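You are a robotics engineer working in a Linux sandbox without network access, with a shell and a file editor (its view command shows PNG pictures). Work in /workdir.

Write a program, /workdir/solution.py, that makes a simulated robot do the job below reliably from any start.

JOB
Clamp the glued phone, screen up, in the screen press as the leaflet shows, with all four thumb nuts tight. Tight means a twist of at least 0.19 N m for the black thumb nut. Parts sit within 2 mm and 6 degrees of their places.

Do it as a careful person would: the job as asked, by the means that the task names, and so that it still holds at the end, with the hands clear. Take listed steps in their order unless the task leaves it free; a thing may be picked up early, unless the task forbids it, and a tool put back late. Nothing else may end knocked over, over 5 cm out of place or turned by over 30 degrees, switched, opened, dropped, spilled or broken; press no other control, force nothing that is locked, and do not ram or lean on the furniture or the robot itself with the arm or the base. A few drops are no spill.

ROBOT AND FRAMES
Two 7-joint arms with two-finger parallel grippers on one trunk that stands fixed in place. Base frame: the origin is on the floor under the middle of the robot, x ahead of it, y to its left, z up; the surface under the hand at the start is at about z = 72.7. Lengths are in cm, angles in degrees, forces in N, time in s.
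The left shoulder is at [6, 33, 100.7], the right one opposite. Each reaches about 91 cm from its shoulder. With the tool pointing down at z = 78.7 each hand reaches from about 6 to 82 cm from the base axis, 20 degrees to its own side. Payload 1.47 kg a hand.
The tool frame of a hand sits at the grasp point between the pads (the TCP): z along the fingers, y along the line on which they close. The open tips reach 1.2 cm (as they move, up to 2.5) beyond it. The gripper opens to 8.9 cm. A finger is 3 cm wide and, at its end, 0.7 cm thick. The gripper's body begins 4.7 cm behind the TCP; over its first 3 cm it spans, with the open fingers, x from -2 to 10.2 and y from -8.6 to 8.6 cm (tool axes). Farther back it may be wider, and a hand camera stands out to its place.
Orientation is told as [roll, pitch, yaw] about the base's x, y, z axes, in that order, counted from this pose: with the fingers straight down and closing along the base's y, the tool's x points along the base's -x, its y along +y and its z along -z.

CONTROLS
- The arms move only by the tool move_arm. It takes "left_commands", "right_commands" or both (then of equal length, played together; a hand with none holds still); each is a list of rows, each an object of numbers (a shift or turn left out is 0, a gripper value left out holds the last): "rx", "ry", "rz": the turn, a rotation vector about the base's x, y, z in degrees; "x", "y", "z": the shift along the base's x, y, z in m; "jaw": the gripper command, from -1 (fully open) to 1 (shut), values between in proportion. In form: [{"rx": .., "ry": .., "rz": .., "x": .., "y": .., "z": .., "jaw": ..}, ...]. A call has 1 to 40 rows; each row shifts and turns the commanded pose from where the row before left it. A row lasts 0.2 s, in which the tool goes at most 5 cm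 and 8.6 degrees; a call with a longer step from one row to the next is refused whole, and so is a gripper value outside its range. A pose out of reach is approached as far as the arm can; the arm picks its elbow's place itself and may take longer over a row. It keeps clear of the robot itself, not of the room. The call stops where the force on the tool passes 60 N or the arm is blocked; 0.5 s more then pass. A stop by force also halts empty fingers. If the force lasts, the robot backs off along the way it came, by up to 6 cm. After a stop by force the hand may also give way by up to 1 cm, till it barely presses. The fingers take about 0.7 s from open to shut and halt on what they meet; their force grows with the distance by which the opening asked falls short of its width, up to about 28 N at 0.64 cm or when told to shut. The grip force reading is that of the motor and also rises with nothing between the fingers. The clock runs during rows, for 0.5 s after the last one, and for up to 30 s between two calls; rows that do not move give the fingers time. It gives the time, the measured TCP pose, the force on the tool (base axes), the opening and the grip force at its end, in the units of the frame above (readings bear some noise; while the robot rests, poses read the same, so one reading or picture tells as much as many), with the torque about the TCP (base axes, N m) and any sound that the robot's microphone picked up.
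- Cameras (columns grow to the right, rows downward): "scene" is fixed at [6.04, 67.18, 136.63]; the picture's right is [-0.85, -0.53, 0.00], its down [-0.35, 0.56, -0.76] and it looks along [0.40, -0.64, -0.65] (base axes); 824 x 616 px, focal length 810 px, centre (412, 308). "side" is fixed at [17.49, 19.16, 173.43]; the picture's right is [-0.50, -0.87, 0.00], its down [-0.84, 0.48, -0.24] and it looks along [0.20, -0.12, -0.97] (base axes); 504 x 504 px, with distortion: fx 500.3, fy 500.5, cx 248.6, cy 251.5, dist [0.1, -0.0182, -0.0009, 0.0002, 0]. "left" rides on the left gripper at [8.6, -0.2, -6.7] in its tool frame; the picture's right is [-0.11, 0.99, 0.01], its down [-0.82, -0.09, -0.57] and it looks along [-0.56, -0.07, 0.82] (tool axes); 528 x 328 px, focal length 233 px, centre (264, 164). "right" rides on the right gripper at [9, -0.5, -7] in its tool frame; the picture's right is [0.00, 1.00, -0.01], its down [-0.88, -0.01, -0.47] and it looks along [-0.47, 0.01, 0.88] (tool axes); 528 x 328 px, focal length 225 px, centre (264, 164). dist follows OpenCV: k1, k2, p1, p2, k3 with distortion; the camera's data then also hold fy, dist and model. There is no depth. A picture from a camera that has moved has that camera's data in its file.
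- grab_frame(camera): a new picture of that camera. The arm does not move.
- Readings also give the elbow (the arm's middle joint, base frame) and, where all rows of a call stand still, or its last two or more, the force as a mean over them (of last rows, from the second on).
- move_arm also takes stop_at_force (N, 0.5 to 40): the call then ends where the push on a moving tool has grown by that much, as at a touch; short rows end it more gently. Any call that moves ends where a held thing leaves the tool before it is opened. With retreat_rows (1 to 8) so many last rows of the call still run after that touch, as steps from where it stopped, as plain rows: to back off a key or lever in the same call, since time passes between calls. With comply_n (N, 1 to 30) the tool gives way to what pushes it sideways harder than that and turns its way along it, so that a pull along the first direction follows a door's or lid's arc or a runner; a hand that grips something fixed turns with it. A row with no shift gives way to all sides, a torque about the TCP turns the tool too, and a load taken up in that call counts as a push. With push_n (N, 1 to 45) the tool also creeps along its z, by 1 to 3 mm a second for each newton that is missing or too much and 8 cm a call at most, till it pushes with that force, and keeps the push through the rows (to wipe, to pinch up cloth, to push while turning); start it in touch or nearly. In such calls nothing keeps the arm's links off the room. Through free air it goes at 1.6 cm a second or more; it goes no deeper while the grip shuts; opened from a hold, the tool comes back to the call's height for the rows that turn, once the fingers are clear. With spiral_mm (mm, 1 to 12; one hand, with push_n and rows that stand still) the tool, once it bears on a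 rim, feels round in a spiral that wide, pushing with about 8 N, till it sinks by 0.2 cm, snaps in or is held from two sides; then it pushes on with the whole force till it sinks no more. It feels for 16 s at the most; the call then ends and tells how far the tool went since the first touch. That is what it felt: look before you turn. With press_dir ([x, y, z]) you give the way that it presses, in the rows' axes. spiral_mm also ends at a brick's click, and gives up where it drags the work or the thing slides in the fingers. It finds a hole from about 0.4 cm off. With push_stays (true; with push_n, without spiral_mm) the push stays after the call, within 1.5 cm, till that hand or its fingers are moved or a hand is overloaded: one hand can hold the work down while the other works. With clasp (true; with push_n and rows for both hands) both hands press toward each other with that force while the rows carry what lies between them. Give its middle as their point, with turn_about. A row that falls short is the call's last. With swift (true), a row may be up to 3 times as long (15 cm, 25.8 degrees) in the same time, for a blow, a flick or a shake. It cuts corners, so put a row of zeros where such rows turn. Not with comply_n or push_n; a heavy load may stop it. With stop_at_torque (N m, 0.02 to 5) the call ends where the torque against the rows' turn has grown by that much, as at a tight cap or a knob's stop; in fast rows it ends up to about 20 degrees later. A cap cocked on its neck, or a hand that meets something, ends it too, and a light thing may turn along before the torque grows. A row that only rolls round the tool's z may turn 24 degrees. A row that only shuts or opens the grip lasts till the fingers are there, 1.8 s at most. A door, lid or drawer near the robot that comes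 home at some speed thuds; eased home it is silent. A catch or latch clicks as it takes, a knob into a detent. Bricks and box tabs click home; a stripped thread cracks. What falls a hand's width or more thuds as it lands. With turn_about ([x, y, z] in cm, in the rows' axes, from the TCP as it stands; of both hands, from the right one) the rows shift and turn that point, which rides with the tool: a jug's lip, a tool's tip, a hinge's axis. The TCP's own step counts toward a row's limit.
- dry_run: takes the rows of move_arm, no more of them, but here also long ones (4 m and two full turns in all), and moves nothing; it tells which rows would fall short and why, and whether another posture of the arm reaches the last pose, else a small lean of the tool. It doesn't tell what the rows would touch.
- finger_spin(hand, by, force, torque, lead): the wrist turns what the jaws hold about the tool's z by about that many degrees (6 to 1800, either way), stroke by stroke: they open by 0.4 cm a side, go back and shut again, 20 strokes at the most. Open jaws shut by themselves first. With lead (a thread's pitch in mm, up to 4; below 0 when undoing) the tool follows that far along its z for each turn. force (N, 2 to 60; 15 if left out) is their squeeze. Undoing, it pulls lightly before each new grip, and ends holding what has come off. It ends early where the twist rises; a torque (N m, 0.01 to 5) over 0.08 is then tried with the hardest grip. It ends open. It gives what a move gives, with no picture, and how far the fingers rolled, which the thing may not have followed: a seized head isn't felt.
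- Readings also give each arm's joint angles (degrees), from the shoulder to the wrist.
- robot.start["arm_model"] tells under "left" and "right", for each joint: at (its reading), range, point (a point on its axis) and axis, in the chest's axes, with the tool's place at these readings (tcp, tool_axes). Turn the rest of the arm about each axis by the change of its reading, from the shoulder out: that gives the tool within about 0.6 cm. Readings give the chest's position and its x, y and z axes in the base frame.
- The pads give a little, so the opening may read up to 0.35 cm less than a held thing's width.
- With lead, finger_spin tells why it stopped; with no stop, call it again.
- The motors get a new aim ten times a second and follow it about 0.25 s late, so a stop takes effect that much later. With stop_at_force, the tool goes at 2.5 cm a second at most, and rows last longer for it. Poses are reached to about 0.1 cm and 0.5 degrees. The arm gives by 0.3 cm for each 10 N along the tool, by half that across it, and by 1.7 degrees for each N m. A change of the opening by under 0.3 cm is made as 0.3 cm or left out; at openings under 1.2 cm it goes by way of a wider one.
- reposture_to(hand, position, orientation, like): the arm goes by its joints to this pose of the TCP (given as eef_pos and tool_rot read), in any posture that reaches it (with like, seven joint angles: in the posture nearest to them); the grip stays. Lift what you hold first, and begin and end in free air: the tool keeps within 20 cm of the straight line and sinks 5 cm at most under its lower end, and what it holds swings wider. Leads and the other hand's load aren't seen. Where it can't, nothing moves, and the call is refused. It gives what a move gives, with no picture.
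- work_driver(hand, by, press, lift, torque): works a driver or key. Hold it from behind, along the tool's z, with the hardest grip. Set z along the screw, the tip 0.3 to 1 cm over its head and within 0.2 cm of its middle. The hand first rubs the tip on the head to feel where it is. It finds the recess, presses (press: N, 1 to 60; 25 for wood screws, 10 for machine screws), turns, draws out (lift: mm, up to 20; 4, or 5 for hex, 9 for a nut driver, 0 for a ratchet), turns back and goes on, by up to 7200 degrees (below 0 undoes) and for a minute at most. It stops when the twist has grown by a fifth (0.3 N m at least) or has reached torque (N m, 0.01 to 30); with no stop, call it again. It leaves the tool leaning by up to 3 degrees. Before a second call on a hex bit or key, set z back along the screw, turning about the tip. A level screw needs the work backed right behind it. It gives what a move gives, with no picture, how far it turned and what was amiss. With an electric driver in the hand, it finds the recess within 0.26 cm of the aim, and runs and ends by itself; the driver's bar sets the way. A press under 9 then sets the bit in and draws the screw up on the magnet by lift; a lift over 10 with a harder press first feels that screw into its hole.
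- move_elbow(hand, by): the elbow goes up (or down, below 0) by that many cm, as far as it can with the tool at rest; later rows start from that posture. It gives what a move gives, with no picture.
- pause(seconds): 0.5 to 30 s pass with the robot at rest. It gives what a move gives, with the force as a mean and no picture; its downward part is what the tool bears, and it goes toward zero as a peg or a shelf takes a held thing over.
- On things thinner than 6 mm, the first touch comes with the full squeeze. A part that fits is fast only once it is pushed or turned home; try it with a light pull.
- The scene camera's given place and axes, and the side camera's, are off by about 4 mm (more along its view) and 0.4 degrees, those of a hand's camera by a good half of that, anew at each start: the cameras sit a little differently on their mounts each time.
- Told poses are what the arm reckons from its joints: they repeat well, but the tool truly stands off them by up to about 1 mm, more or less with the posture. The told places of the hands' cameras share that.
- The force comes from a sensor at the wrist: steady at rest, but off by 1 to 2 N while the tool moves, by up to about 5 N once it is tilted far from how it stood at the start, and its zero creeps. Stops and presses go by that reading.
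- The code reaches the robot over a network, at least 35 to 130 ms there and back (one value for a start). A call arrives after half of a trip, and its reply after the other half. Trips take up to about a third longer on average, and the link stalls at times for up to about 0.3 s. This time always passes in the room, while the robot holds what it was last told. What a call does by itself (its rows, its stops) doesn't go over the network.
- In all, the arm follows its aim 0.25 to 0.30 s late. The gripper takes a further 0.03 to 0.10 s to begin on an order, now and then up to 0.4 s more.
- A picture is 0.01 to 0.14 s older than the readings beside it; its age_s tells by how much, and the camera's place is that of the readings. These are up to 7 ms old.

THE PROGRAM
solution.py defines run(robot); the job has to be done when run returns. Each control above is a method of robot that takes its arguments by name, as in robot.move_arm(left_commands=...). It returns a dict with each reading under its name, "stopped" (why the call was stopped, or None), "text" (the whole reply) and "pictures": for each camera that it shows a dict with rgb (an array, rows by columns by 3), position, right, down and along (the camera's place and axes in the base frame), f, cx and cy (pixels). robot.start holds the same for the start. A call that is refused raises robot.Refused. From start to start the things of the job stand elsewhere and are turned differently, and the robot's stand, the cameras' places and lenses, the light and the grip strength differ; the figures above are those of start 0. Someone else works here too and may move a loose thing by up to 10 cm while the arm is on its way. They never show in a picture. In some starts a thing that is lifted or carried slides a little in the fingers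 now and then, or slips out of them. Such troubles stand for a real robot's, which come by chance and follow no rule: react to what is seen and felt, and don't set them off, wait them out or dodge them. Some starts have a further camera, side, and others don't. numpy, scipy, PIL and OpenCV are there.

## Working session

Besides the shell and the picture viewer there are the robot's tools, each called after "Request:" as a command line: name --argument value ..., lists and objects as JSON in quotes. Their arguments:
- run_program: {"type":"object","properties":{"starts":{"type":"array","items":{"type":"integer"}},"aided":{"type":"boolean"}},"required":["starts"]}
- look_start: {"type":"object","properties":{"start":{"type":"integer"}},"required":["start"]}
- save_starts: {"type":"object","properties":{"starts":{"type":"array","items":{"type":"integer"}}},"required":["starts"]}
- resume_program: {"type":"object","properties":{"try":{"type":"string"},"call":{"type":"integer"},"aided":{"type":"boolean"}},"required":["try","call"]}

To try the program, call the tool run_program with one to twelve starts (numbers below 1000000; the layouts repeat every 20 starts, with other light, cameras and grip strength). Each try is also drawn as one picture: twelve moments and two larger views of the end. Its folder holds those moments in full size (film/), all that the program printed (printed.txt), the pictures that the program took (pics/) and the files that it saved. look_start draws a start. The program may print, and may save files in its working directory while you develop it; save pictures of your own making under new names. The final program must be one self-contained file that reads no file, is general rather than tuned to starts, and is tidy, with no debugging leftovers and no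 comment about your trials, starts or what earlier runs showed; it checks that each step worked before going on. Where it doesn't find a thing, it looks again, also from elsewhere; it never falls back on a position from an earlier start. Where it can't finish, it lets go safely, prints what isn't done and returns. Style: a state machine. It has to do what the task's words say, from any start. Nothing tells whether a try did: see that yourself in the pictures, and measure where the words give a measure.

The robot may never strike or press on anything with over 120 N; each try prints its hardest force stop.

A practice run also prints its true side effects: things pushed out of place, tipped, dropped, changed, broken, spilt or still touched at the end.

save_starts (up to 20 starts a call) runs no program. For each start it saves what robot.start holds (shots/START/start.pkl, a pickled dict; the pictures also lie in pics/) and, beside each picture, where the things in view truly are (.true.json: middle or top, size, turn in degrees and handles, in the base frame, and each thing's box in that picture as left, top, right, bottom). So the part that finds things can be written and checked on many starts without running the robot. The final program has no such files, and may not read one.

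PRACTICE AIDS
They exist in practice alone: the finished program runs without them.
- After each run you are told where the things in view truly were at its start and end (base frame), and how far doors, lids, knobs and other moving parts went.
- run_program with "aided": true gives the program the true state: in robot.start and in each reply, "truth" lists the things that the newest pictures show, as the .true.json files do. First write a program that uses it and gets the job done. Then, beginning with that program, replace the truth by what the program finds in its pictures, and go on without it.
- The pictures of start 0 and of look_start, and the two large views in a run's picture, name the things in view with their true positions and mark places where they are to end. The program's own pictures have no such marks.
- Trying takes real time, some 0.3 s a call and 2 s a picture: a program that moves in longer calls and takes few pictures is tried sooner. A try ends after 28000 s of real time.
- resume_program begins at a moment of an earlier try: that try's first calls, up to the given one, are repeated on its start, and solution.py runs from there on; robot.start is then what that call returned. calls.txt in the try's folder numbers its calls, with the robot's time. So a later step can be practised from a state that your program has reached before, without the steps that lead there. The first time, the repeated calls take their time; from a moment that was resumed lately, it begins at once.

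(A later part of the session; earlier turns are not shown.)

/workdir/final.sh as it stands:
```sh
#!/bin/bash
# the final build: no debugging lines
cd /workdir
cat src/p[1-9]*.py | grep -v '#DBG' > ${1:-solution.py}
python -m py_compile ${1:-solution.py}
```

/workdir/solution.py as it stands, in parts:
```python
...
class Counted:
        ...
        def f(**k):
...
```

```bash
cd /workdir && rm -rf src_bak15 && cp -r src src_bak15 && ./final.sh && cp solution.py final_079.py && python unused.py solution.py | grep -v "method Job"; python -m pyflakes solution.py 2>/dev/null; grep -n "log(\|DBG\|open(\|pickle\|RESUME\|truth\|trial\|time\." solution.py; awk 'length>120' solution.py | wc -l; wc -l solution.py; sed -n 1,40p solution.py; grep -n "def drag(" -A24 solution.py
```

```text
461:    r, g, b = np.moveaxis(np.log((colours + 8) / (grey + 8)).astype(np.float32), -1, 0)
563:    trials = np.random.default_rng(0).normal(size=(700, 7))
564:    trials[0], breadth = 0, 1.2
566:        changes = trials * breadth
0
2336 solution.py
"""Clamp the glued phone in the screen press, in the leaflet's order.

Dowels, mould, phone, foam pad, stop sleeves, pressure plate, washers, thumb nuts.

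Each hand's camera is calibrated on its own fingers. Every thing is then located by
fitting the edges of its model to pictures, and every part is guided home by a picture
that shows both the part and the press. Lengths are in cm, angles in degrees.
"""
import contextlib
import copy
import itertools
from dataclasses import dataclass, replace
from enum import Enum, auto
from functools import cached_property

import cv2
import numpy as np
from scipy.spatial import KDTree
from scipy.spatial.transform import Rotation

# ---------------------------------------------------------------- geometry

X, Y, Z = np.eye(3)


def unit(v):
    return v / np.maximum(np.linalg.norm(v, axis=-1, keepdims=True), 1e-9)


def wrap(angle):
    return (angle + 180) % 360 - 180


def shifted(vector):
    pose = np.eye(4)
    pose[:3, 3] = vector
    return pose


def turned(vector, about=(0, 0, 0)):
2094:    def drag(self):
2095-        """Slide a part that leaves no room for a grip into the open, under shut fingertips."""
2096-        bench, kind = self.bench, self.bench.due
2097-        planner = Planner(bench, self.arms, kind)
2098-        ways = [(*way, part) for part in bench.loose if part.kind == kind for way in planner.ways_out(part)]
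2099-        for _, way, part in sorted(ways, key=lambda way: way[0] - 20 * way[2].quality)[:20]:
2100-            way = way + unit(way) * (kind == "mould")  # the fingertips first slip up to its tab
2101-            if touches := planner.drags(part, way, self.arm):
2102-                break
2103-        else:
2104-            raise Setback(f"no {kind} is within reach")
2105-        bench.doubted.append(part)
2106-        if abs(self.touch(touches, 3)) > 0.5:
2107-            raise Setback(f"the {kind} is not where it was seen")
2108-        poses = [shifted(way * share) @ self.arm.pose for share in spread(0, 1, 0.05)]
2109-        self.arm.bear_down(4, 0.4, poses, comply_n=8, stop_at_force=15)
2110-        self.arm.shift(Z * 3)
2111-        self.setbacks += 1
2112-        return State.RECOVER
2113-
2114-    def pick(self):
2115-        """Measure the part from close by, grip it and lift it."""
2116-        arm, bench, move = self.arm, self.bench, self.move
2117-        part, grasp, (pose, width) = move.part, move.grip.tool, move.target
2118-        part.pose = part.pose @ inverse(pose) @ move.pick @ inverse(grasp)  # of its like poses, the grip's
```

Request:
run_program --starts '[340,341,342,344,345,346,348,351,354,355,357,359]'

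```text
start 340: the program ran to its end; ended at 1814 s after 957 calls; force stops 0; side effects: none; picture: runs/079_start340/film.png
truly, at the start (base frame, cm): brass dowel middle [40.8, 18.8, 74.8], turned 30.0 degrees; brass dowel middle [33.8, -16.8, 74.8], turned -158.0 degrees; blue mould middle [52.1, 14.2, 74.7], turned -86.0 degrees; glued phone middle [51.9, 22.0, 74.7], turned 90.0 degrees; foam pad middle [51.0, 30.6, 74.6], turned -90.0 degrees; clear pressure plate middle [54.8, -14.7, 75.7], turned 90.0 degrees; red stop sleeve middle [31.2, 4.5, 73.7], turned 5.0 degrees; white washer middle [41.9, -9.9, 74.5], turned 89.0 degrees; red stop sleeve middle [35.5, 20.7, 74.4], turned -158.0 degrees; white washer middle [41.9, -15.8, 74.5], turned 88.0 degrees; red stop sleeve middle [34.5, 37.0, 73.7], turned -9.0 degrees; white washer middle [41.8, -21.8, 74.5], turned -89.0 degrees; red stop sleeve middle [33.8, 28.3, 74.4], turned -11.0 degrees; white washer middle [41.8, -27.9, 74.5], turned -99.0 degrees; black thumb nut middle [33.8, -11.4, 74.2], turned -125.0 degrees; black thumb nut middle [46.8, -27.5, 74.2], turned 166.0 degrees
truly, at the end (base frame, cm): brass dowel middle [42.8, 0.3, 75.3], turned 29.0 degrees; brass dowel middle [56.8, 0.5, 75.3], turned -132.0 degrees; blue mould middle [49.9, 0.4, 75.2], turned -89.0 degrees; glued phone middle [49.9, 0.4, 75.7], turned -89.0 degrees; foam pad middle [49.9, 0.4, 76.4], turned -89.0 degrees; clear pressure plate middle [49.8, 0.4, 78.2], turned 90.0 degrees; red stop sleeve middle [44.2, -4.4, 75.8], turned -38.0 degrees; white washer middle [55.4, 5.1, 77.7], turned 42.0 degrees; red stop sleeve middle [55.5, -4.2, 75.8], turned 99.0 degrees; white washer middle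 [44.1, 4.9, 77.7], turned 174.0 degrees; red stop sleeve middle [55.4, 5.1, 75.8], turned -112.0 degrees; white washer middle [44.2, -4.3, 77.7], turned -13.0 degrees; red stop sleeve middle [44.2, 4.9, 75.8], turned -85.0 degrees; white washer middle [55.4, -4.1, 77.7], turned 8.0 degrees; black thumb nut middle [55.3, 5.1, 78.6], turned 158.0 degrees; black thumb nut middle [55.5, -4.2, 78.6], turned 112.0 degrees
The phone is clamped.

start 341: the program ran to its end; ended at 2069 s after 1080 calls; force stops 0; side effects: none; picture: runs/079_start341/film.png
truly, at the start (base frame, cm): brass dowel middle [52.6, -2.2, 75.9], turned 177.0 degrees; brass dowel middle [81.5, -1.7, 75.9], turned 37.0 degrees; blue mould middle [71.9, 8.3, 75.8], turned 93.0 degrees; glued phone middle [71.6, 17.1, 75.8], turned 82.0 degrees; foam pad middle [73.0, 25.0, 75.7], turned -95.0 degrees; clear pressure plate middle [71.8, -22.7, 76.9], turned -20.0 degrees; red stop sleeve middle [52.3, 17.2, 74.7], turned 146.0 degrees; white washer middle [60.7, -15.5, 75.6], turned 76.0 degrees; red stop sleeve middle [53.3, 21.1, 74.7], turned 20.0 degrees; white washer middle [60.1, -21.7, 75.6], turned -103.0 degrees; red stop sleeve middle [62.9, 16.2, 75.5], turned 178.0 degrees; white washer middle [59.6, -27.8, 75.6], turned -82.0 degrees; red stop sleeve middle [56.5, 29.2, 75.5], turned 133.0 degrees; white washer middle [59.2, -34.0, 75.6], turned 71.0 degrees; black thumb nut middle [56.3, -41.0, 74.5], turned 91.0 degrees; black thumb nut middle [52.0, -13.6, 75.3], turned -36.0 degrees
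truly, at the end (base frame, cm): brass dowel middle [76.5, -6.3, 76.4], turned 53.0 degrees; blue mould middle [69.3, -5.7, 76.4], turned 85.0 degrees; glued phone middle [69.3, -5.7, 76.9], turned -95.0 degrees; foam pad middle [69.4, -5.7, 77.5], turned -95.0 degrees; clear pressure plate middle [69.4, -5.7, 79.4], turned -95.0 degrees; red stop sleeve middle [74.7, -11.0, 76.9], turned 175.0 degrees; white washer middle [63.3, -9.9, 78.9], turned 75.0 degrees; red stop sleeve middle [75.5, -1.5, 76.9], turned 34.0 degrees; white washer middle [64.1, -0.4, 78.9], turned -119.0 degrees; red stop sleeve middle [63.3, -9.9, 76.9], turned -160.0 degrees; white washer middle [74.6, -11.0, 78.9], turned 75.0 degrees; red stop sleeve middle [64.1, -0.5, 76.9], turned 42.0 degrees; white washer middle [75.5, -1.5, 78.9], turned -91.0 degrees; black thumb nut middle [75.5, -1.5, 79.8], turned -50.0 degrees; black thumb nut middle [74.7, -11.0, 79.8], turned -91.0 degrees; black thumb nut middle [63.2, -10.0, 79.8], turned 19.0 degrees
inspect: stopped in row 10 (right hand): the held thing left the tool; the commanded pose is now the measured
inspect: stopped in row 10 (right hand): the held thing left the tool; the commanded pose is now the measured
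insert: stopped in row 1 (right hand): the held thing left the tool; the commanded pose is now the measured 
The phone is clamped.

start 342: the program ran to its end; ended at 3383 s after 1768 calls; force stops 0; side effects: none; picture: runs/079_start342/film.png
truly, at the start (base frame, cm): brass dowel middle [42.9, 41.3, 74.2], turned 165.0 degrees; brass dowel middle [31.1, 13.6, 75.0], turned 164.0 degrees; blue mould middle [48.1, 18.9, 74.8], turned 96.0 degrees; glued phone middle [48.7, 27.3, 74.8], turned 94.0 degrees; foam pad middle [48.8, 35.5, 74.7], turned -91.0 degrees; clear pressure plate middle [49.4, -11.3, 75.9], turned -13.0 degrees; red stop sleeve middle [28.9, 9.5, 73.8], turned 91.0 degrees; white washer middle [39.6, -4.6, 74.6], turned 90.0 degrees; red stop sleeve middle [36.3, 42.1, 73.8], turned 4.0 degrees; white washer middle [39.5, -10.6, 74.6], turned -77.0 degrees; red stop sleeve middle [60.7, 24.5, 73.8], turned -124.0 degrees; white washer middle [39.5, -16.6, 74.6], turned -91.0 degrees; red stop sleeve middle [29.8, 26.8, 73.8], turned -50.0 degrees; white washer middle [39.4, -22.5, 74.6], turned 98.0 degrees; black thumb nut middle [37.4, 16.8, 74.4], turned 61.0 degrees; black thumb nut middle [31.0, -26.2, 74.4], turned -178.0 degrees
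truly, at the end (base frame, cm): brass dowel middle [40.7, 5.7, 75.4], turned 134.0 degrees; blue mould middle [47.6, 5.6, 75.4], turned 89.0 degrees; glued phone middle [47.6, 5.6, 75.9], turned -91.0 degrees; foam pad middle [47.7, 5.7, 76.5], turned -91.0 degrees; clear pressure plate middle [47.6, 5.7, 78.3], turned -91.0 degrees; red stop sleeve middle [42.0, 1.2, 75.9], turned 110.0 degrees; white washer middle [42.0, 1.1, 77.8], turned 87.0 degrees; red stop sleeve middle [42.1, 10.3, 75.9], turned -114.0 degrees; white washer middle [53.1, 1.0, 77.8], turned -114.0 degrees; red stop sleeve middle [53.2, 1.0, 75.9], turned 112.0 degrees; white washer middle [53.2, 10.3, 77.8], turned -122.0 degrees; red stop sleeve middle [53.3, 10.2, 75.9], turned -114.0 degrees; white washer middle [42.1, 10.4, 77.8], turned 70.0 degrees; black thumb nut middle [42.1, 10.4, 78.7], turned -2.0 degrees; black thumb nut middle [53.2, 10.2, 78.7], turned 177.0 degrees; black thumb nut middle [53.1, 1.0, 78.7], turned -108.0 degrees
check: the phone is not seen in its place
bed: the pad does not drop over a dowel
bed: the pad does not drop over a dowel
bed: the pad does not drop over a dowel
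bed: the pad does not drop over a dowel
bed: the pad does not drop over a dowel
bed: the pad does not drop over a dowel
The phone is clamped.

start 344: the program ran to its end; ended at 2295 s after 1130 calls; force stops 0; side effects: none; picture: runs/079_start344/film.png
truly, at the start (base frame, cm): brass dowel middle [49.6, 29.7, 74.4], turned -69.0 degrees; brass dowel middle [67.5, -29.1, 74.4], turned -76.0 degrees; blue mould middle [64.9, 12.8, 74.2], turned -87.0 degrees; glued phone middle [67.1, 21.8, 74.2], turned 110.0 degrees; foam pad middle [63.6, 31.3, 74.1], turned -83.0 degrees; clear pressure plate middle [72.5, -16.4, 75.3], turned 16.0 degrees; red stop sleeve middle [77.2, 12.2, 74.0], turned -143.0 degrees; white washer middle [60.1, -10.9, 74.0], turned 76.0 degrees; red stop sleeve middle [50.3, 1.0, 74.0], turned -168.0 degrees; white washer middle [60.8, -17.1, 74.0], turned -86.0 degrees; red stop sleeve middle [47.5, 5.0, 73.2], turned -125.0 degrees; white washer middle [61.6, -23.1, 74.0], turned -80.0 degrees; red stop sleeve middle [47.7, 12.9, 74.0], turned -60.0 degrees; white washer middle [62.4, -29.2, 74.0], turned 88.0 degrees; black thumb nut middle [51.1, -4.0, 73.8], turned 83.0 degrees; black thumb nut middle [54.4, -33.4, 73.8], turned 86.0 degrees
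truly, at the end (base frame, cm): brass dowel middle [59.6, -0.2, 74.9], turned -84.0 degrees; brass dowel middle [73.7, 1.7, 74.9], turned 14.0 degrees; blue mould middle [66.6, 0.7, 74.8], turned -82.0 degrees; glued phone middle [66.5, 0.8, 75.3], turned -82.0 degrees; foam pad middle [66.6, 0.8, 76.0], turned -82.0 degrees; clear pressure plate middle [66.7, 0.7, 77.8], turned 98.0 degrees; red stop sleeve middle [71.7, 6.2, 75.4], turned 158.0 degrees; white washer middle [61.6, -4.8, 77.3], turned 61.0 degrees; red stop sleeve middle [61.6, -4.8, 75.4], turned 148.0 degrees; white washer middle [60.3, 4.6, 77.3], turned -129.0 degrees; red stop sleeve middle [73.0, -3.2, 75.4], turned -110.0 degrees; white washer middle [72.9, -3.3, 77.3], turned -139.0 degrees; red stop sleeve middle [60.3, 4.6, 75.4], turned -119.0 degrees; white washer middle [71.6, 6.1, 77.3], turned -162.0 degrees; black thumb nut middle [71.7, 6.2, 78.3], turned -17.0 degrees; black thumb nut middle [61.6, -4.8, 78.3], turned 12.0 degrees
insert: stopped in row 3 (left hand): the held thing left the tool; the commanded pose is now the measured o
The phone is clamped.

start 345: the program ran to its end; ended at 1480 s after 702 calls; force stops 0; side effects: none; picture: runs/079_start345/film.png
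truly, at the start (base frame, cm): brass dowel middle [73.6, -16.8, 72.5], turned 77.0 degrees; brass dowel middle [49.9, -7.8, 74.2], turned 165.0 degrees; blue mould middle [65.2, -4.9, 74.1], turned 73.0 degrees; glued phone middle [65.5, 4.0, 74.1], turned 88.0 degrees; foam pad middle [67.8, 12.1, 74.0], turned -103.0 degrees; clear pressure plate middle [60.5, -41.0, 74.8], turned 143.0 degrees; red stop sleeve middle [54.6, 4.0, 73.8], turned 102.0 degrees; white washer middle [50.5, -24.5, 73.9], turned -106.0 degrees; red stop sleeve middle [47.5, 12.3, 73.1], turned -72.0 degrees; white washer middle [49.2, -30.2, 73.9], turned 74.0 degrees; red stop sleeve middle [41.2, -14.8, 73.1], turned -43.0 degrees; white washer middle [47.8, -35.9, 73.9], turned -83.0 degrees; red stop sleeve middle [50.2, 20.8, 73.1], turned 96.0 degrees; white washer middle [46.5, -41.6, 73.9], turned 69.0 degrees; black thumb nut middle [60.7, -27.7, 73.6], turned 8.0 degrees; black thumb nut middle [37.2, -47.9, 72.9], turned 73.0 degrees
truly, at the end (base frame, cm): brass dowel middle [66.6, -17.7, 74.7], turned -147.0 degrees; brass dowel middle [53.3, -14.9, 74.7], turned 49.0 degrees; blue mould middle [59.9, -16.3, 74.6], turned 78.0 degrees; glued phone middle [59.9, -16.3, 75.1], turned -102.0 degrees; foam pad middle [60.0, -16.3, 75.8], turned -102.0 degrees; clear pressure plate middle [59.9, -16.3, 77.5], turned 78.0 degrees; red stop sleeve middle [66.3, -13.1, 75.2], turned 58.0 degrees; white washer middle [64.4, -22.0, 77.0], turned -136.0 degrees; red stop sleeve middle [53.7, -19.6, 75.2], turned -40.0 degrees; white washer middle [55.6, -10.7, 77.0], turned 149.0 degrees; red stop sleeve middle [55.6, -10.8, 75.2], turned 3.0 degrees; white washer middle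 [78.1, -18.6, 72.4], turned 105.0 degrees; red stop sleeve middle [64.4, -21.9, 75.2], turned 126.0 degrees; white washer middle [54.7, -22.4, 73.9], turned 146.0 degrees; black thumb nut middle [60.7, -27.7, 73.6], turned 8.0 degrees; black thumb nut middle [37.2, -47.9, 72.9], turned 73.0 degrees
inspect: stopped in row 12 (right hand): the held thing left the tool; the commanded pose is now the measured
inspect: stopped in row 14 (right hand): the held thing left the tool; the commanded pose is now the measured
pick: the washer is not where it was seen
pick: the hand fell short
pick: the washer is not where it was seen
pick: the washer is not where it was seen
pick: the hand fell short
pick: the hand fell short
Not done: 2 x washer to fit, 4 x nut to fit.

start 346: the program ran to its end; ended at 1917 s after 1034 calls; force stops 0; side effects: none; picture: runs/079_start346/film.png
truly, at the start (base frame, cm): brass dowel middle [42.3, 10.3, 75.2], turned 64.0 degrees; brass dowel middle [56.9, -35.7, 75.2], turned -67.0 degrees; blue mould middle [60.1, 3.3, 75.1], turned 89.0 degrees; glued phone middle [60.1, 12.5, 75.1], turned 88.0 degrees; foam pad middle [59.7, 20.3, 75.0], turned -92.0 degrees; clear pressure plate middle [60.5, -25.6, 76.2], turned 89.0 degrees; red stop sleeve middle [40.4, 20.2, 74.1], turned 15.0 degrees; white washer middle [49.4, -21.0, 74.9], turned 96.0 degrees; red stop sleeve middle [69.1, -13.3, 74.8], turned 52.0 degrees; white washer middle [49.2, -27.2, 74.9], turned -92.0 degrees; red stop sleeve middle [44.3, 0.7, 74.8], turned 166.0 degrees; white washer middle [49.1, -33.2, 74.9], turned -108.0 degrees; red stop sleeve middle [49.4, 24.3, 74.8], turned -115.0 degrees; white washer middle [48.9, -39.4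, 74.9], turned 77.0 degrees; black thumb nut middle [40.8, -15.9, 74.6], turned 147.0 degrees; black thumb nut middle [41.3, -24.1, 74.6], turned 60.0 degrees
truly, at the end (base frame, cm): brass dowel middle [65.0, -10.7, 75.7], turned 43.0 degrees; blue mould middle [58.0, -10.4, 75.7], turned 88.0 degrees; glued phone middle [58.0, -10.4, 76.2], turned -92.0 degrees; foam pad middle [57.8, -10.4, 76.8], turned -92.0 degrees; clear pressure plate middle [57.8, -10.5, 78.7], turned 87.0 degrees; red stop sleeve middle [63.8, -5.9, 76.2], turned -69.0 degrees; white washer middle [52.0, -15.0, 78.2], turned 67.0 degrees; red stop sleeve middle [63.5, -15.4, 76.2], turned 142.0 degrees; white washer middle [63.8, -5.9, 78.2], turned 19.0 degrees; red stop sleeve middle [51.9, -15.0, 76.2], turned -115.0 degrees; white washer middle [63.5, -15.4, 78.2], turned -63.0 degrees; red stop sleeve middle [52.3, -5.5, 76.2], turned 168.0 degrees; white washer middle [52.3, -5.5, 78.2], turned -175.0 degrees; black thumb nut middle [52.2, -5.5, 79.1], turned 176.0 degrees; black thumb nut middle [51.9, -15.0, 79.1], turned 132.0 degrees; black thumb nut middle [63.4, -15.4, 79.1], turned -22.0 degrees
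insert: the part has left the fingers
The phone is clamped.

start 348: the program ran to its end; ended at 1716 s after 881 calls; force stops 1, the hardest at 60 N; side effects: none; picture: runs/079_start348/film.png
truly, at the start (base frame, cm): brass dowel middle [37.1, 14.5, 75.7], turned 151.0 degrees; brass dowel middle [33.4, -52.1, 74.1], turned -179.0 degrees; blue mould middle [52.3, -6.2, 75.6], turned 69.0 degrees; glued phone middle [54.0, 1.8, 75.6], turned 74.0 degrees; foam pad middle [53.8, 10.8, 75.5], turned -95.0 degrees; clear pressure plate middle [53.6, -41.5, 76.4], turned 143.0 degrees; red stop sleeve middle [35.3, 18.6, 74.6], turned 69.0 degrees; white washer middle [41.9, -27.8, 75.4], turned 83.0 degrees; red stop sleeve middle [57.4, 17.1, 74.6], turned -140.0 degrees; white washer middle [41.3, -33.6, 75.4], turned 88.0 degrees; red stop sleeve middle [43.4, 7.3, 75.4], turned 73.0 degrees; white washer middle [40.9, -39.3, 75.4], turned -92.0 degrees; red stop sleeve middle [33.7, 5.9, 74.6], turned 123.0 degrees; white washer middle [40.4, -45.2, 75.4], turned 67.0 degrees; black thumb nut middle [36.4, -31.8, 75.3], turned 130.0 degrees; black thumb nut middle [29.1, -46.8, 74.4], turned 112.0 degrees
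truly, at the end (base frame, cm): brass dowel middle [43.6, -17.7, 76.2], turned 138.0 degrees; brass dowel middle [57.1, -18.8, 76.2], turned 55.0 degrees; blue mould middle [50.4, -18.2, 76.1], turned 85.0 degrees; glued phone middle [50.4, -18.2, 76.6], turned -95.0 degrees; foam pad middle [50.4, -18.3, 77.3], turned -95.0 degrees; clear pressure plate middle [50.4, -18.3, 79.0], turned 85.0 degrees; red stop sleeve middle [44.6, -22.3, 76.7], turned 102.0 degrees; white washer middle [44.5, -22.3, 78.5], turned 81.0 degrees; red stop sleeve middle [55.4, -23.3, 76.7], turned -111.0 degrees; white washer middle [55.5, -23.3, 78.5], turned 58.0 degrees; red stop sleeve middle [56.2, -14.2, 76.7], turned 178.0 degrees; white washer middle [45.4, -13.4, 78.5], turned -76.0 degrees; red stop sleeve middle [45.3, -13.3, 76.7], turned 152.0 degrees; white washer middle [56.2, -14.3, 78.5], turned 156.0 degrees; black thumb nut middle [45.3, -13.3, 79.4], turned 158.0 degrees; black thumb nut middle [56.2, -14.2, 79.4], turned -141.0 degrees
The phone is clamped.

start 351: the program ran to its end; ended at 1648 s after 842 calls; force stops 0; side effects: none; picture: runs/079_start351/film.png
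truly, at the start (base frame, cm): brass dowel middle [63.4, -0.5, 75.6], turned -69.0 degrees; brass dowel middle [32.8, -3.3, 74.8], turned -44.0 degrees; blue mould middle [52.5, 0.7, 75.4], turned 101.0 degrees; glued phone middle [54.0, 8.9, 75.4], turned -85.0 degrees; foam pad middle [54.9, 16.8, 75.3], turned -97.0 degrees; clear pressure plate middle [52.9, -29.3, 76.4], turned 72.0 degrees; red stop sleeve middle [38.9, -12.1, 75.2], turned -120.0 degrees; white washer middle [42.0, -20.7, 75.2], turned 90.0 degrees; red stop sleeve middle [42.4, -0.2, 75.2], turned -78.0 degrees; white washer middle [41.4, -26.4, 75.2], turned 66.0 degrees; red stop sleeve middle [32.0, -10.0, 74.5], turned 20.0 degrees; white washer middle [40.8, -32.1, 75.2], turned 65.0 degrees; red stop sleeve middle [46.6, 25.5, 74.5], turned 33.0 degrees; white washer middle [40.1, -37.8, 75.2], turned -95.0 degrees; black thumb nut middle [33.2, -37.7, 75.0], turned 128.0 degrees; black thumb nut middle [40.0, -46.9, 74.3], turned -157.0 degrees
truly, at the end (base frame, cm): brass dowel middle [57.2, -12.5, 76.0], turned -42.0 degrees; brass dowel middle [44.0, -10.7, 76.0], turned -53.0 degrees; blue mould middle [50.7, -11.6, 76.0], turned 82.0 degrees; glued phone middle [50.7, -11.5, 76.4], turned -98.0 degrees; foam pad middle [50.6, -11.6, 77.1], turned -98.0 degrees; clear pressure plate middle [50.6, -11.6, 78.8], turned 82.0 degrees; red stop sleeve middle [46.0, -6.5, 76.5], turned -46.0 degrees; white washer middle [46.0, -6.6, 78.3], turned 105.0 degrees; red stop sleeve middle [44.8, -15.3, 76.5], turned -5.0 degrees; white washer middle [44.8, -15.3, 78.3], turned 49.0 degrees; red stop sleeve middle [56.6, -8.0, 76.5], turned 61.0 degrees; white washer middle [55.4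, -16.8, 78.3], turned 139.0 degrees; red stop sleeve middle [55.4, -16.8, 76.5], turned -58.0 degrees; white washer middle [56.6, -8.1, 78.3], turned -131.0 degrees; black thumb nut middle [45.9, -6.5, 79.2], turned 53.0 degrees; black thumb nut middle [56.6, -8.0, 79.2], turned 159.0 degrees
pick: the sleeve is not where it was seen
The phone is clamped.

start 354: the program ran to its end; ended at 1924 s after 939 calls; force stops 0; side effects: none; picture: runs/079_start354/film.png
truly, at the start (base frame, cm): brass dowel middle [53.9, 25.7, 75.5], turned -17.0 degrees; brass dowel middle [52.0, 12.7, 75.5], turned -84.0 degrees; blue mould middle [68.0, 12.1, 75.4], turned 76.0 degrees; glued phone middle [72.0, 20.4, 75.4], turned -96.0 degrees; foam pad middle [71.9, 28.6, 75.3], turned -104.0 degrees; clear pressure plate middle [62.9, -19.7, 76.4], turned 55.0 degrees; red stop sleeve middle [47.3, 10.6, 74.4], turned -38.0 degrees; white washer middle [54.4, -7.6, 75.2], turned -108.0 degrees; red stop sleeve middle [60.8, 20.8, 75.2], turned 167.0 degrees; white washer middle [53.1, -13.3, 75.2], turned -88.0 degrees; red stop sleeve middle [56.9, 14.0, 75.2], turned 71.0 degrees; white washer middle [51.7, -18.9, 75.2], turned 57.0 degrees; red stop sleeve middle [57.7, 27.7, 75.2], turned -66.0 degrees; white washer middle [50.4, -24.6, 75.2], turned -108.0 degrees; black thumb nut middle [49.2, -10.5, 75.0], turned 46.0 degrees; black thumb nut middle [47.4, 4.6, 74.3], turned 136.0 degrees
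truly, at the end (base frame, cm): brass dowel middle [70.5, -1.2, 76.0], turned 29.0 degrees; blue mould middle [63.9, 0.2, 76.0], turned 77.0 degrees; glued phone middle [63.9, 0.2, 76.4], turned -103.0 degrees; foam pad middle [63.9, 0.2, 77.1], turned -103.0 degrees; clear pressure plate middle [63.9, 0.2, 78.8], turned 77.0 degrees; red stop sleeve middle [57.6, -3.0, 76.5], turned -114.0 degrees; white washer middle [57.6, -2.9, 78.3], turned -113.0 degrees; red stop sleeve middle [59.6, 5.8, 76.5], turned 83.0 degrees; white washer middle [68.2, -5.4, 78.3], turned -126.0 degrees; red stop sleeve middle [68.2, -5.3, 76.5], turned 108.0 degrees; white washer middle [59.6, 5.9, 78.3], turned 41.0 degrees; red stop sleeve middle [70.2, 3.4, 76.5], turned 177.0 degrees; white washer middle [70.2, 3.4, 78.3], turned -2.0 degrees; black thumb nut middle [59.6, 5.8, 79.2], turned -145.0 degrees; black thumb nut middle [70.2, 3.4, 79.2], turned -165.0 degrees; black thumb nut middle [68.2, -5.4, 79.2], turned 13.0 degrees
pick: the fingers did not get the washer
choose: no washer is to be seen
choose: no washer is to be seen
The phone is clamped.

start 355: the program ran to its end; ended at 1443 s after 795 calls; force stops 0; side effects: none; picture: runs/079_start355/film.png
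truly, at the start (base frame, cm): brass dowel middle [65.7, -5.3, 74.9], turned -115.0 degrees; brass dowel middle [39.2, -21.0, 74.9], turned -76.0 degrees; blue mould middle [58.2, 3.8, 74.8], turned -88.0 degrees; glued phone middle [59.2, 13.8, 74.8], turned -81.0 degrees; foam pad middle [59.3, 22.5, 74.7], turned -97.0 degrees; clear pressure plate middle [55.6, -33.3, 75.5], turned -131.0 degrees; red stop sleeve middle [68.1, 16.3, 74.5], turned -164.0 degrees; white washer middle [45.3, -17.0, 74.6], turned 88.0 degrees; red stop sleeve middle [40.6, -3.2, 74.5], turned 164.0 degrees; white washer middle [44.5, -23.0, 74.6], turned -92.0 degrees; red stop sleeve middle [44.7, 21.3, 74.5], turned 20.0 degrees; white washer middle [43.8, -29.0, 74.6], turned 83.0 degrees; red stop sleeve middle [49.8, 13.6, 74.5], turned -165.0 degrees; white washer middle [42.9, -35.0, 74.6], turned -104.0 degrees; black thumb nut middle [36.0, -26.7, 74.3], turned -99.0 degrees; black thumb nut middle [60.4, -20.0, 74.3], turned -104.0 degrees
truly, at the end (base frame, cm): brass dowel middle [61.4, -8.4, 75.4], turned -142.0 degrees; brass dowel middle [47.5, -6.6, 75.4], turned -52.0 degrees; blue mould middle [54.5, -7.5, 75.3], turned -97.0 degrees; glued phone middle [54.5, -7.6, 75.8], turned -97.0 degrees; foam pad middle [54.4, -7.5, 76.5], turned -97.0 degrees; clear pressure plate middle [54.4, -7.5, 78.3], turned -97.0 degrees; red stop sleeve middle [48.3, -11.4, 75.9], turned 104.0 degrees; white washer middle [60.7, -3.5, 77.8], turned 60.0 degrees; red stop sleeve middle [60.7, -3.5, 75.9], turned 118.0 degrees; white washer middle [49.5, -2.1, 77.8], turned -46.0 degrees; red stop sleeve middle [59.6, -12.9, 75.9], turned -30.0 degrees; white washer middle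 [48.2, -11.4, 77.8], turned 68.0 degrees; red stop sleeve middle [49.5, -2.1, 75.9], turned 120.0 degrees; white washer middle [59.5, -12.9, 77.8], turned -120.0 degrees; black thumb nut middle [48.3, -11.4, 78.7], turned 71.0 degrees; black thumb nut middle [60.7, -3.6, 78.7], turned 44.0 degrees
The phone is clamped.

start 357: the program ran to its end; ended at 1747 s after 943 calls; force stops 0; side effects: none; picture: runs/079_start357/film.png
truly, at the start (base frame, cm): brass dowel middle [37.8, -19.6, 75.5], turned 146.0 degrees; brass dowel middle [50.4, 18.4, 75.5], turned 29.0 degrees; blue mould middle [59.4, 10.1, 75.4], turned 87.0 degrees; glued phone middle [59.2, 18.1, 75.4], turned -97.0 degrees; foam pad middle [59.9, 28.4, 75.3], turned -96.0 degrees; clear pressure plate middle [58.6, -17.7, 76.5], turned 83.0 degrees; red stop sleeve middle [41.7, 1.4, 75.1], turned 6.0 degrees; white washer middle [46.4, -12.3, 75.2], turned -78.0 degrees; red stop sleeve middle [39.3, 4.6, 75.1], turned -108.0 degrees; white washer middle [45.8, -18.4, 75.2], turned -118.0 degrees; red stop sleeve middle [48.9, 12.5, 75.1], turned -146.0 degrees; white washer middle [45.1, -24.5, 75.2], turned -92.0 degrees; red stop sleeve middle [48.9, 24.0, 75.1], turned -109.0 degrees; white washer middle [44.5, -30.8, 75.2], turned 92.0 degrees; black thumb nut middle [39.4, 20.5, 74.2], turned -34.0 degrees; black thumb nut middle [41.9, -34.3, 74.9], turned 141.0 degrees
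truly, at the end (base frame, cm): brass dowel middle [62.8, -3.1, 76.0], turned 142.0 degrees; brass dowel middle [48.5, -1.5, 76.0], turned 21.0 degrees; blue mould middle [55.6, -2.3, 76.0], turned 83.0 degrees; glued phone middle [55.6, -2.3, 76.5], turned -97.0 degrees; foam pad middle [55.6, -2.3, 77.2], turned -97.0 degrees; clear pressure plate middle [55.6, -2.3, 79.0], turned 83.0 degrees; red stop sleeve middle [49.3, -6.5, 76.5], turned -55.0 degrees; white washer middle [50.5, 3.1, 78.5], turned -60.0 degrees; red stop sleeve middle [62.0, 1.8, 76.5], turned -164.0 degrees; white washer middle [61.9, 1.8, 78.5], turned -59.0 degrees; red stop sleeve middle [50.4, 3.0, 76.5], turned 150.0 degrees; white washer middle [49.3, -6.4, 78.5], turned -20.0 degrees; red stop sleeve middle [60.9, -7.8, 76.5], turned 150.0 degrees; white washer middle [60.9, -7.8, 78.5], turned 32.0 degrees; black thumb nut middle [49.3, -6.4, 79.4], turned -64.0 degrees; black thumb nut middle [61.9, 1.8, 79.4], turned -153.0 degrees
pick: something is in the way of the fingers at the pad
The phone is clamped.

start 359: the program ran to its end; ended at 2542 s after 1293 calls; force stops 0; side effects: none; picture: runs/079_start359/film.png
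truly, at the start (base frame, cm): brass dowel middle [57.9, -16.2, 74.1], turned -137.0 degrees; brass dowel middle [52.7, -29.3, 73.3], turned -30.0 degrees; blue mould middle [69.3, 2.6, 73.9], turned -69.0 degrees; glued phone middle [66.3, 9.7, 73.9], turned 105.0 degrees; foam pad middle [65.7, 18.6, 73.8], turned -82.0 degrees; clear pressure plate middle [73.6, -36.6, 74.6], turned -165.0 degrees; red stop sleeve middle [53.4, -7.7, 73.7], turned 91.0 degrees; white washer middle [62.8, -22.1, 73.7], turned -88.0 degrees; red stop sleeve middle [47.7, 8.4, 73.0], turned -154.0 degrees; white washer middle [63.5, -27.9, 73.7], turned 103.0 degrees; red stop sleeve middle [51.5, 1.2, 73.7], turned 14.0 degrees; white washer middle [64.4, -33.7, 73.7], turned 85.0 degrees; red stop sleeve middle [53.5, 19.0, 73.7], turned 156.0 degrees; white washer middle [65.3, -39.6, 73.7], turned -98.0 degrees; black thumb nut middle [50.3, -13.0, 72.8], turned 179.0 degrees; black thumb nut middle [56.1, -11.6, 73.5], turned -70.0 degrees
truly, at the end (base frame, cm): brass dowel middle [62.2, -11.7, 74.6], turned -37.0 degrees; blue mould middle [69.0, -10.8, 74.5], turned -82.0 degrees; glued phone middle [69.0, -10.8, 75.0], turned -82.0 degrees; foam pad middle [69.0, -10.7, 75.7], turned -82.0 degrees; clear pressure plate middle [69.0, -10.8, 77.4], turned -82.0 degrees; red stop sleeve middle [64.2, -16.0, 75.0], turned 166.0 degrees; white washer middle [75.0, -14.5, 76.9], turned 93.0 degrees; red stop sleeve middle [75.1, -14.5, 75.0], turned -76.0 degrees; white washer middle [64.2, -16.0, 76.9], turned 121.0 degrees; red stop sleeve middle [62.9, -7.0, 75.0], turned 75.0 degrees; white washer middle [63.0, -7.0, 76.9], turned 118.0 degrees; red stop sleeve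 middle [73.9, -5.5, 75.0], turned -164.0 degrees; white washer middle [73.9, -5.5, 76.9], turned -44.0 degrees; black thumb nut middle [64.2, -16.1, 77.8], turned 69.0 degrees; black thumb nut middle [75.1, -14.5, 77.8], turned 72.0 degrees; black thumb nut middle [73.8, -5.5, 77.8], turned -157.0 degrees
insert: the hand fell short
insert: the hand fell short
inspect: the washer is gone from its place
choose: no washer is within reach
insert: the part has left the fingers
The phone is clamped.
```

```bash
cd /workdir && cmp solution.py final_079.py && echo same && ls runs/079_start340 runs/079_start340/film && python - <<'EOF'
import cv2, glob, numpy as np
tiles=[]
for d in sorted(glob.glob('runs/079_start*')):
    im=cv2.imread(d+'/film.png')[600:1000,52:588]
    b,g,r=[im[...,i].astype(int) for i in range(3)]
    m=((r>1.9*g)&(r>1.9*b)&(r>60)).astype(np.float32)
    y,x=np.unravel_index(cv2.GaussianBlur(m,(0,0),28).argmax(),m.shape)
    t=cv2.resize(cv2.getRectSubPix(im,(160,130),(float(x),float(y-14))),(400,325),interpolation=cv2.INTER_CUBIC)
    cv2.putText(t,d[-3:],(5,22),0,0.8,(0,255,255),2); tiles.append(t)
cv2.imwrite('tmp/ends079.png',np.vstack([np.hstack(tiles[i:i+4]) for i in range(0,12,4)]))
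EOF
```

```text
same
runs/079_start340:
calls.txt
film
film.png
pics
printed.txt
solution.py

runs/079_start340/film:
00_0s.png
01_69s.png
02_107s.png
03_196s.png
04_277s.png
05_431s.png
06_592s.png
07_866s.png
08_1012s.png
09_1253s.png
10_1474s.png
11_1814s.png
```

View /workdir/tmp/ends079.png

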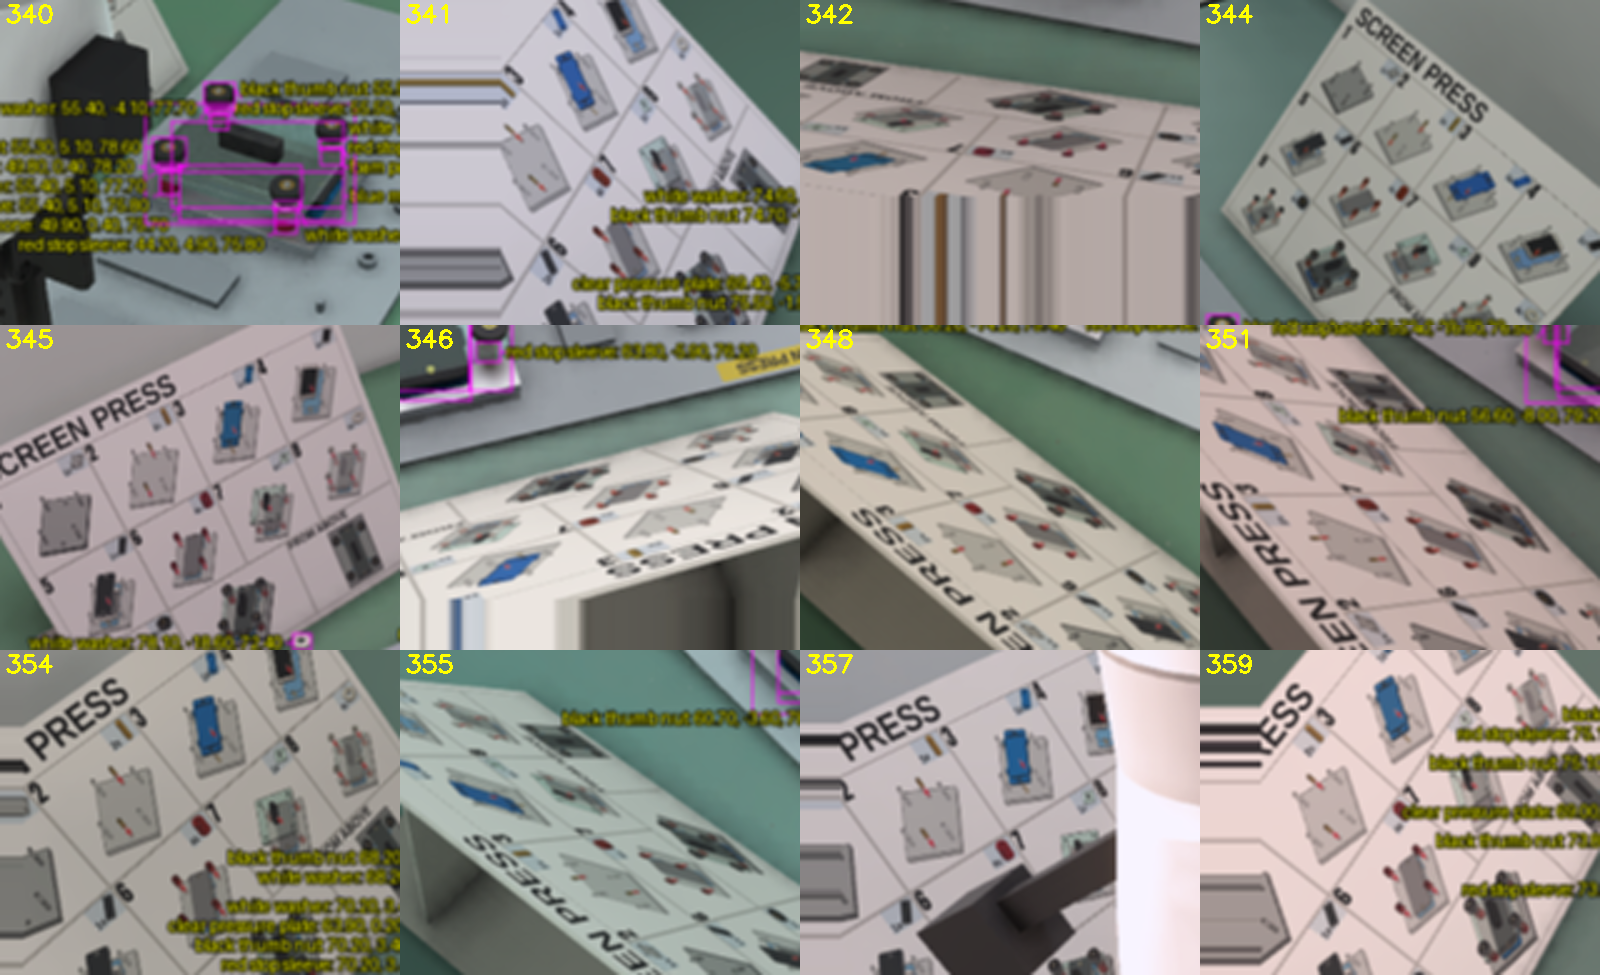

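View /workdir/runs/079_start345/film.png

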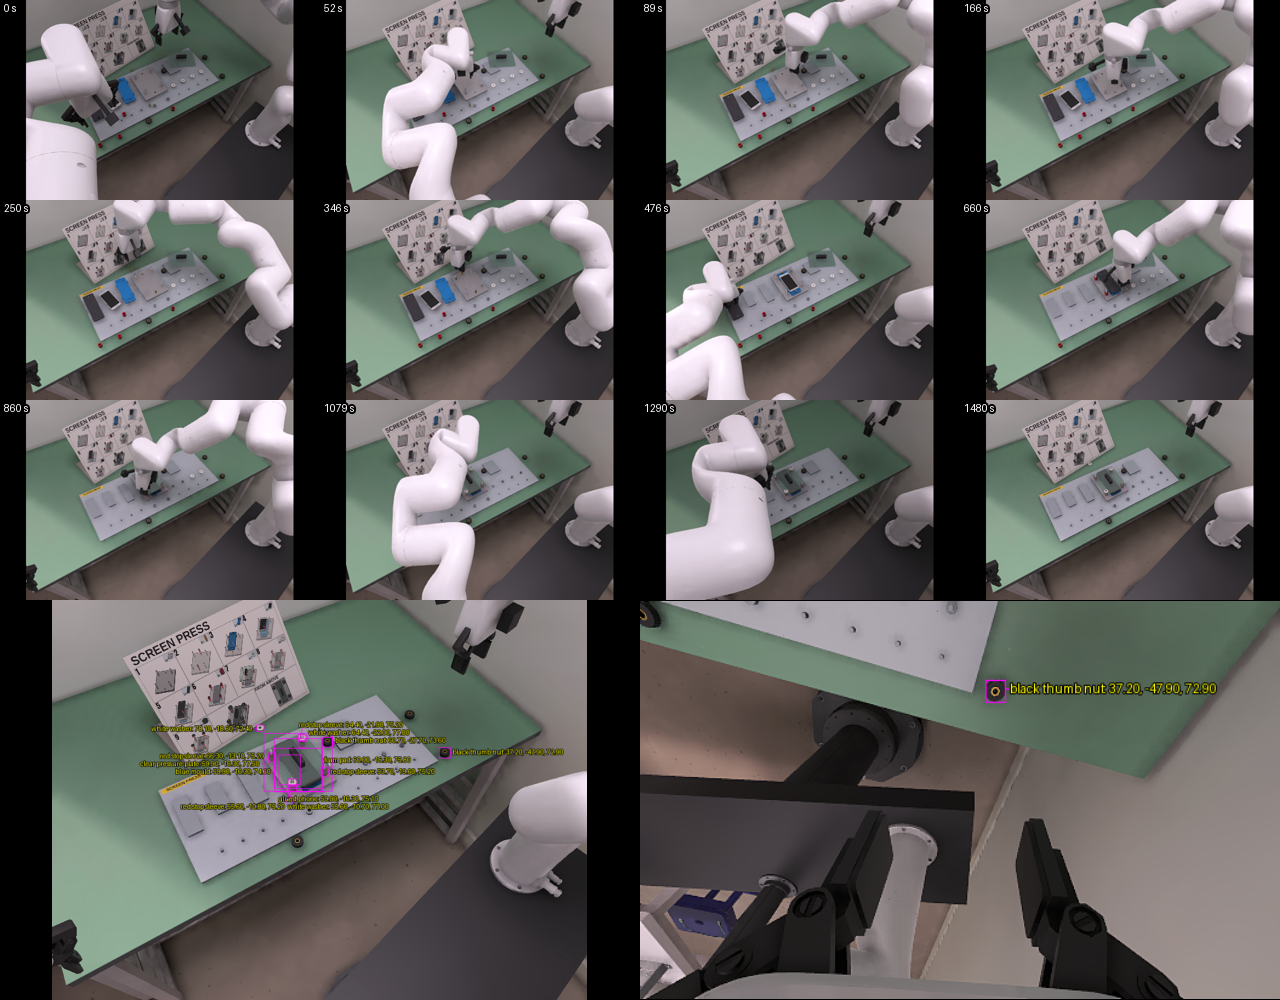

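```bash
cd /workdir && cmp solution.py runs/079_start340/solution.py && echo "same as run" && python - <<'EOF'
import cv2, glob, numpy as np
tiles=[]
def centre(d):
    im=cv2.imread(d+'/film.png')[600:1000,52:588]
    b,g,r=[im[...,i].astype(int) for i in range(3)]
    m=((r>g+70)&(b>g+70)).astype(np.float32)
    y,x=np.unravel_index(cv2.GaussianBlur(m,(0,0),28).argmax(),m.shape)
    return x*824/536,y*616/400
def tile(f,c,label):
    t=cv2.resize(cv2.getRectSubPix(cv2.imread(f),(200,170),c),(340,289),interpolation=cv2.INTER_CUBIC)
    cv2.putText(t,label,(5,22),0,0.7,(0,255,255),2); return t
def grid(t,f): cv2.imwrite(f,np.vstack([np.hstack(t[i:i+4]) for i in range(0,len(t),4)]))
grid([tile(sorted(glob.glob(d+'/film/*'))[-1],centre(d),d[-3:]) for d in sorted(glob.glob('runs/079_start*'))],'tmp/ends079.png')
d='runs/079_start342'
grid([tile(f,centre(d),f.split('_')[-1][:-4]) for f in sorted(glob.glob(d+'/film/*'))[4:]],'tmp/f342.png')
EOF
```

```text
same as run
```

View /workdir/tmp/ends079.png

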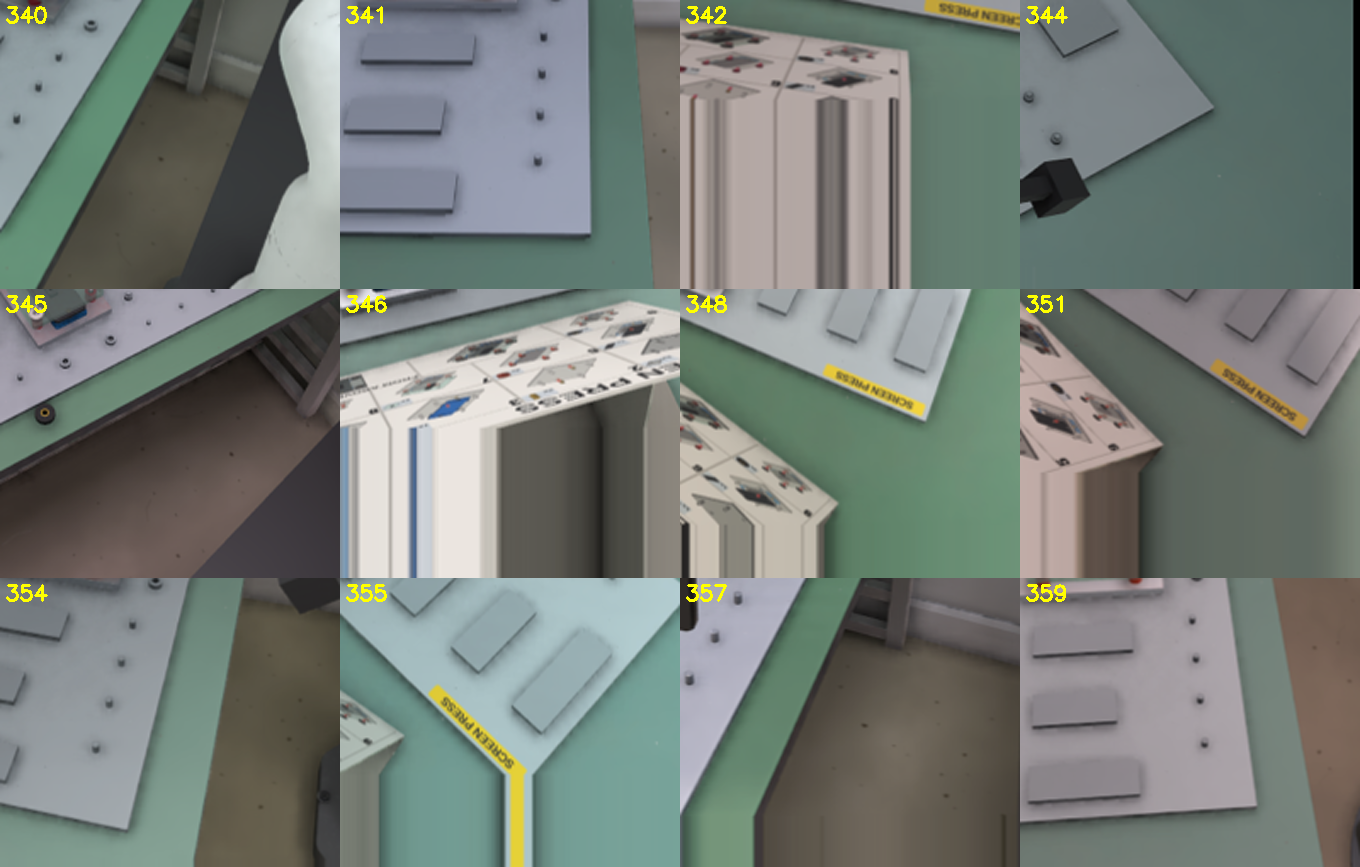

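View /workdir/tmp/f342.png

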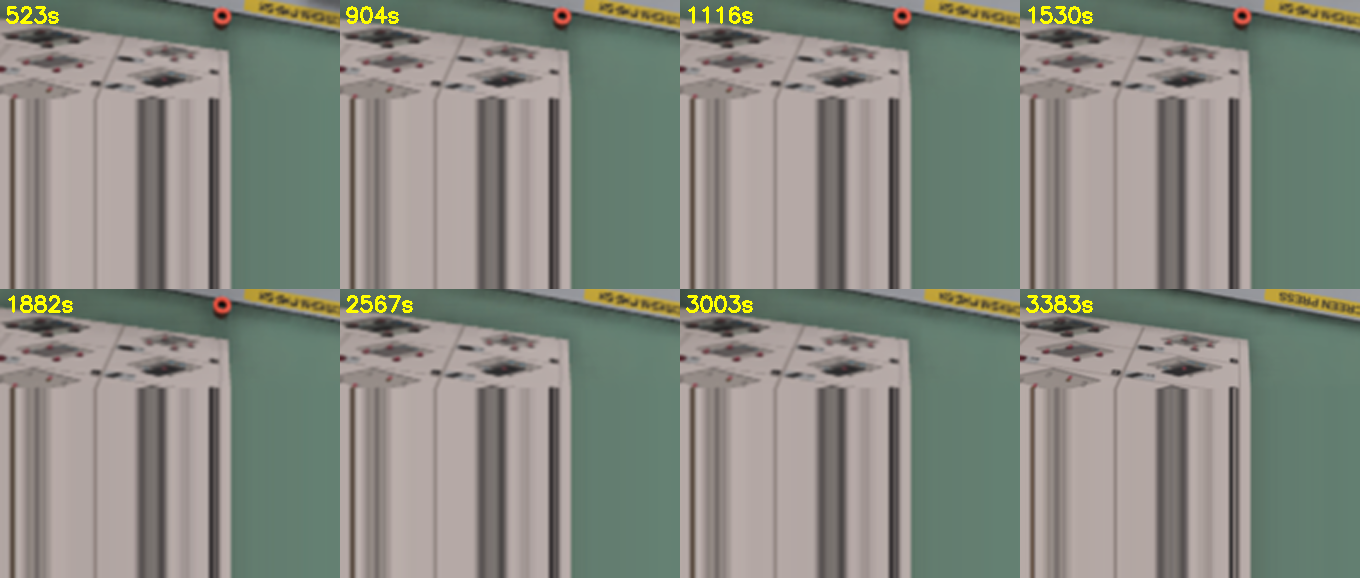

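```bash
cd /workdir && python - <<'EOF'
import cv2, glob, numpy as np
def centre(d):
    im=cv2.imread(d+'/film.png')[600:1000,:640]
    b,g,r=[im[...,i].astype(int) for i in range(3)]
    m=((r>g+70)&(b>g+70)).astype(np.float32)
    y,x=np.unravel_index(cv2.GaussianBlur(m,(0,0),28).argmax(),m.shape)
    return x,y
def tile(f,c,label):
    im=cv2.imread(f); h,w=im.shape[:2]; k=h/400
    p=(float((c[0]-320)*k+w/2),float(c[1]*k))
    t=cv2.resize(cv2.getRectSubPix(im,(int(140*k),int(119*k)),p),(340,289),interpolation=cv2.INTER_CUBIC)
    cv2.putText(t,label,(5,22),0,0.7,(0,255,255),2); return t
def grid(t,f): cv2.imwrite(f,np.vstack([np.hstack(t[i:i+4]) for i in range(0,len(t),4)]))
print(cv2.imread(sorted(glob.glob('runs/079_start340/film/*'))[-1]).shape)
grid([tile(sorted(glob.glob(d+'/film/*'))[-1],centre(d),d[-3:]) for d in sorted(glob.glob('runs/079_start*'))],'tmp/ends079.png')
d='runs/079_start342'
grid([tile(f,centre(d),f.split('_')[-1][:-4]) for f in sorted(glob.glob(d+'/film/*'))[4:]],'tmp/f342.png')
EOF
```

```text
(400, 640, 3)
```

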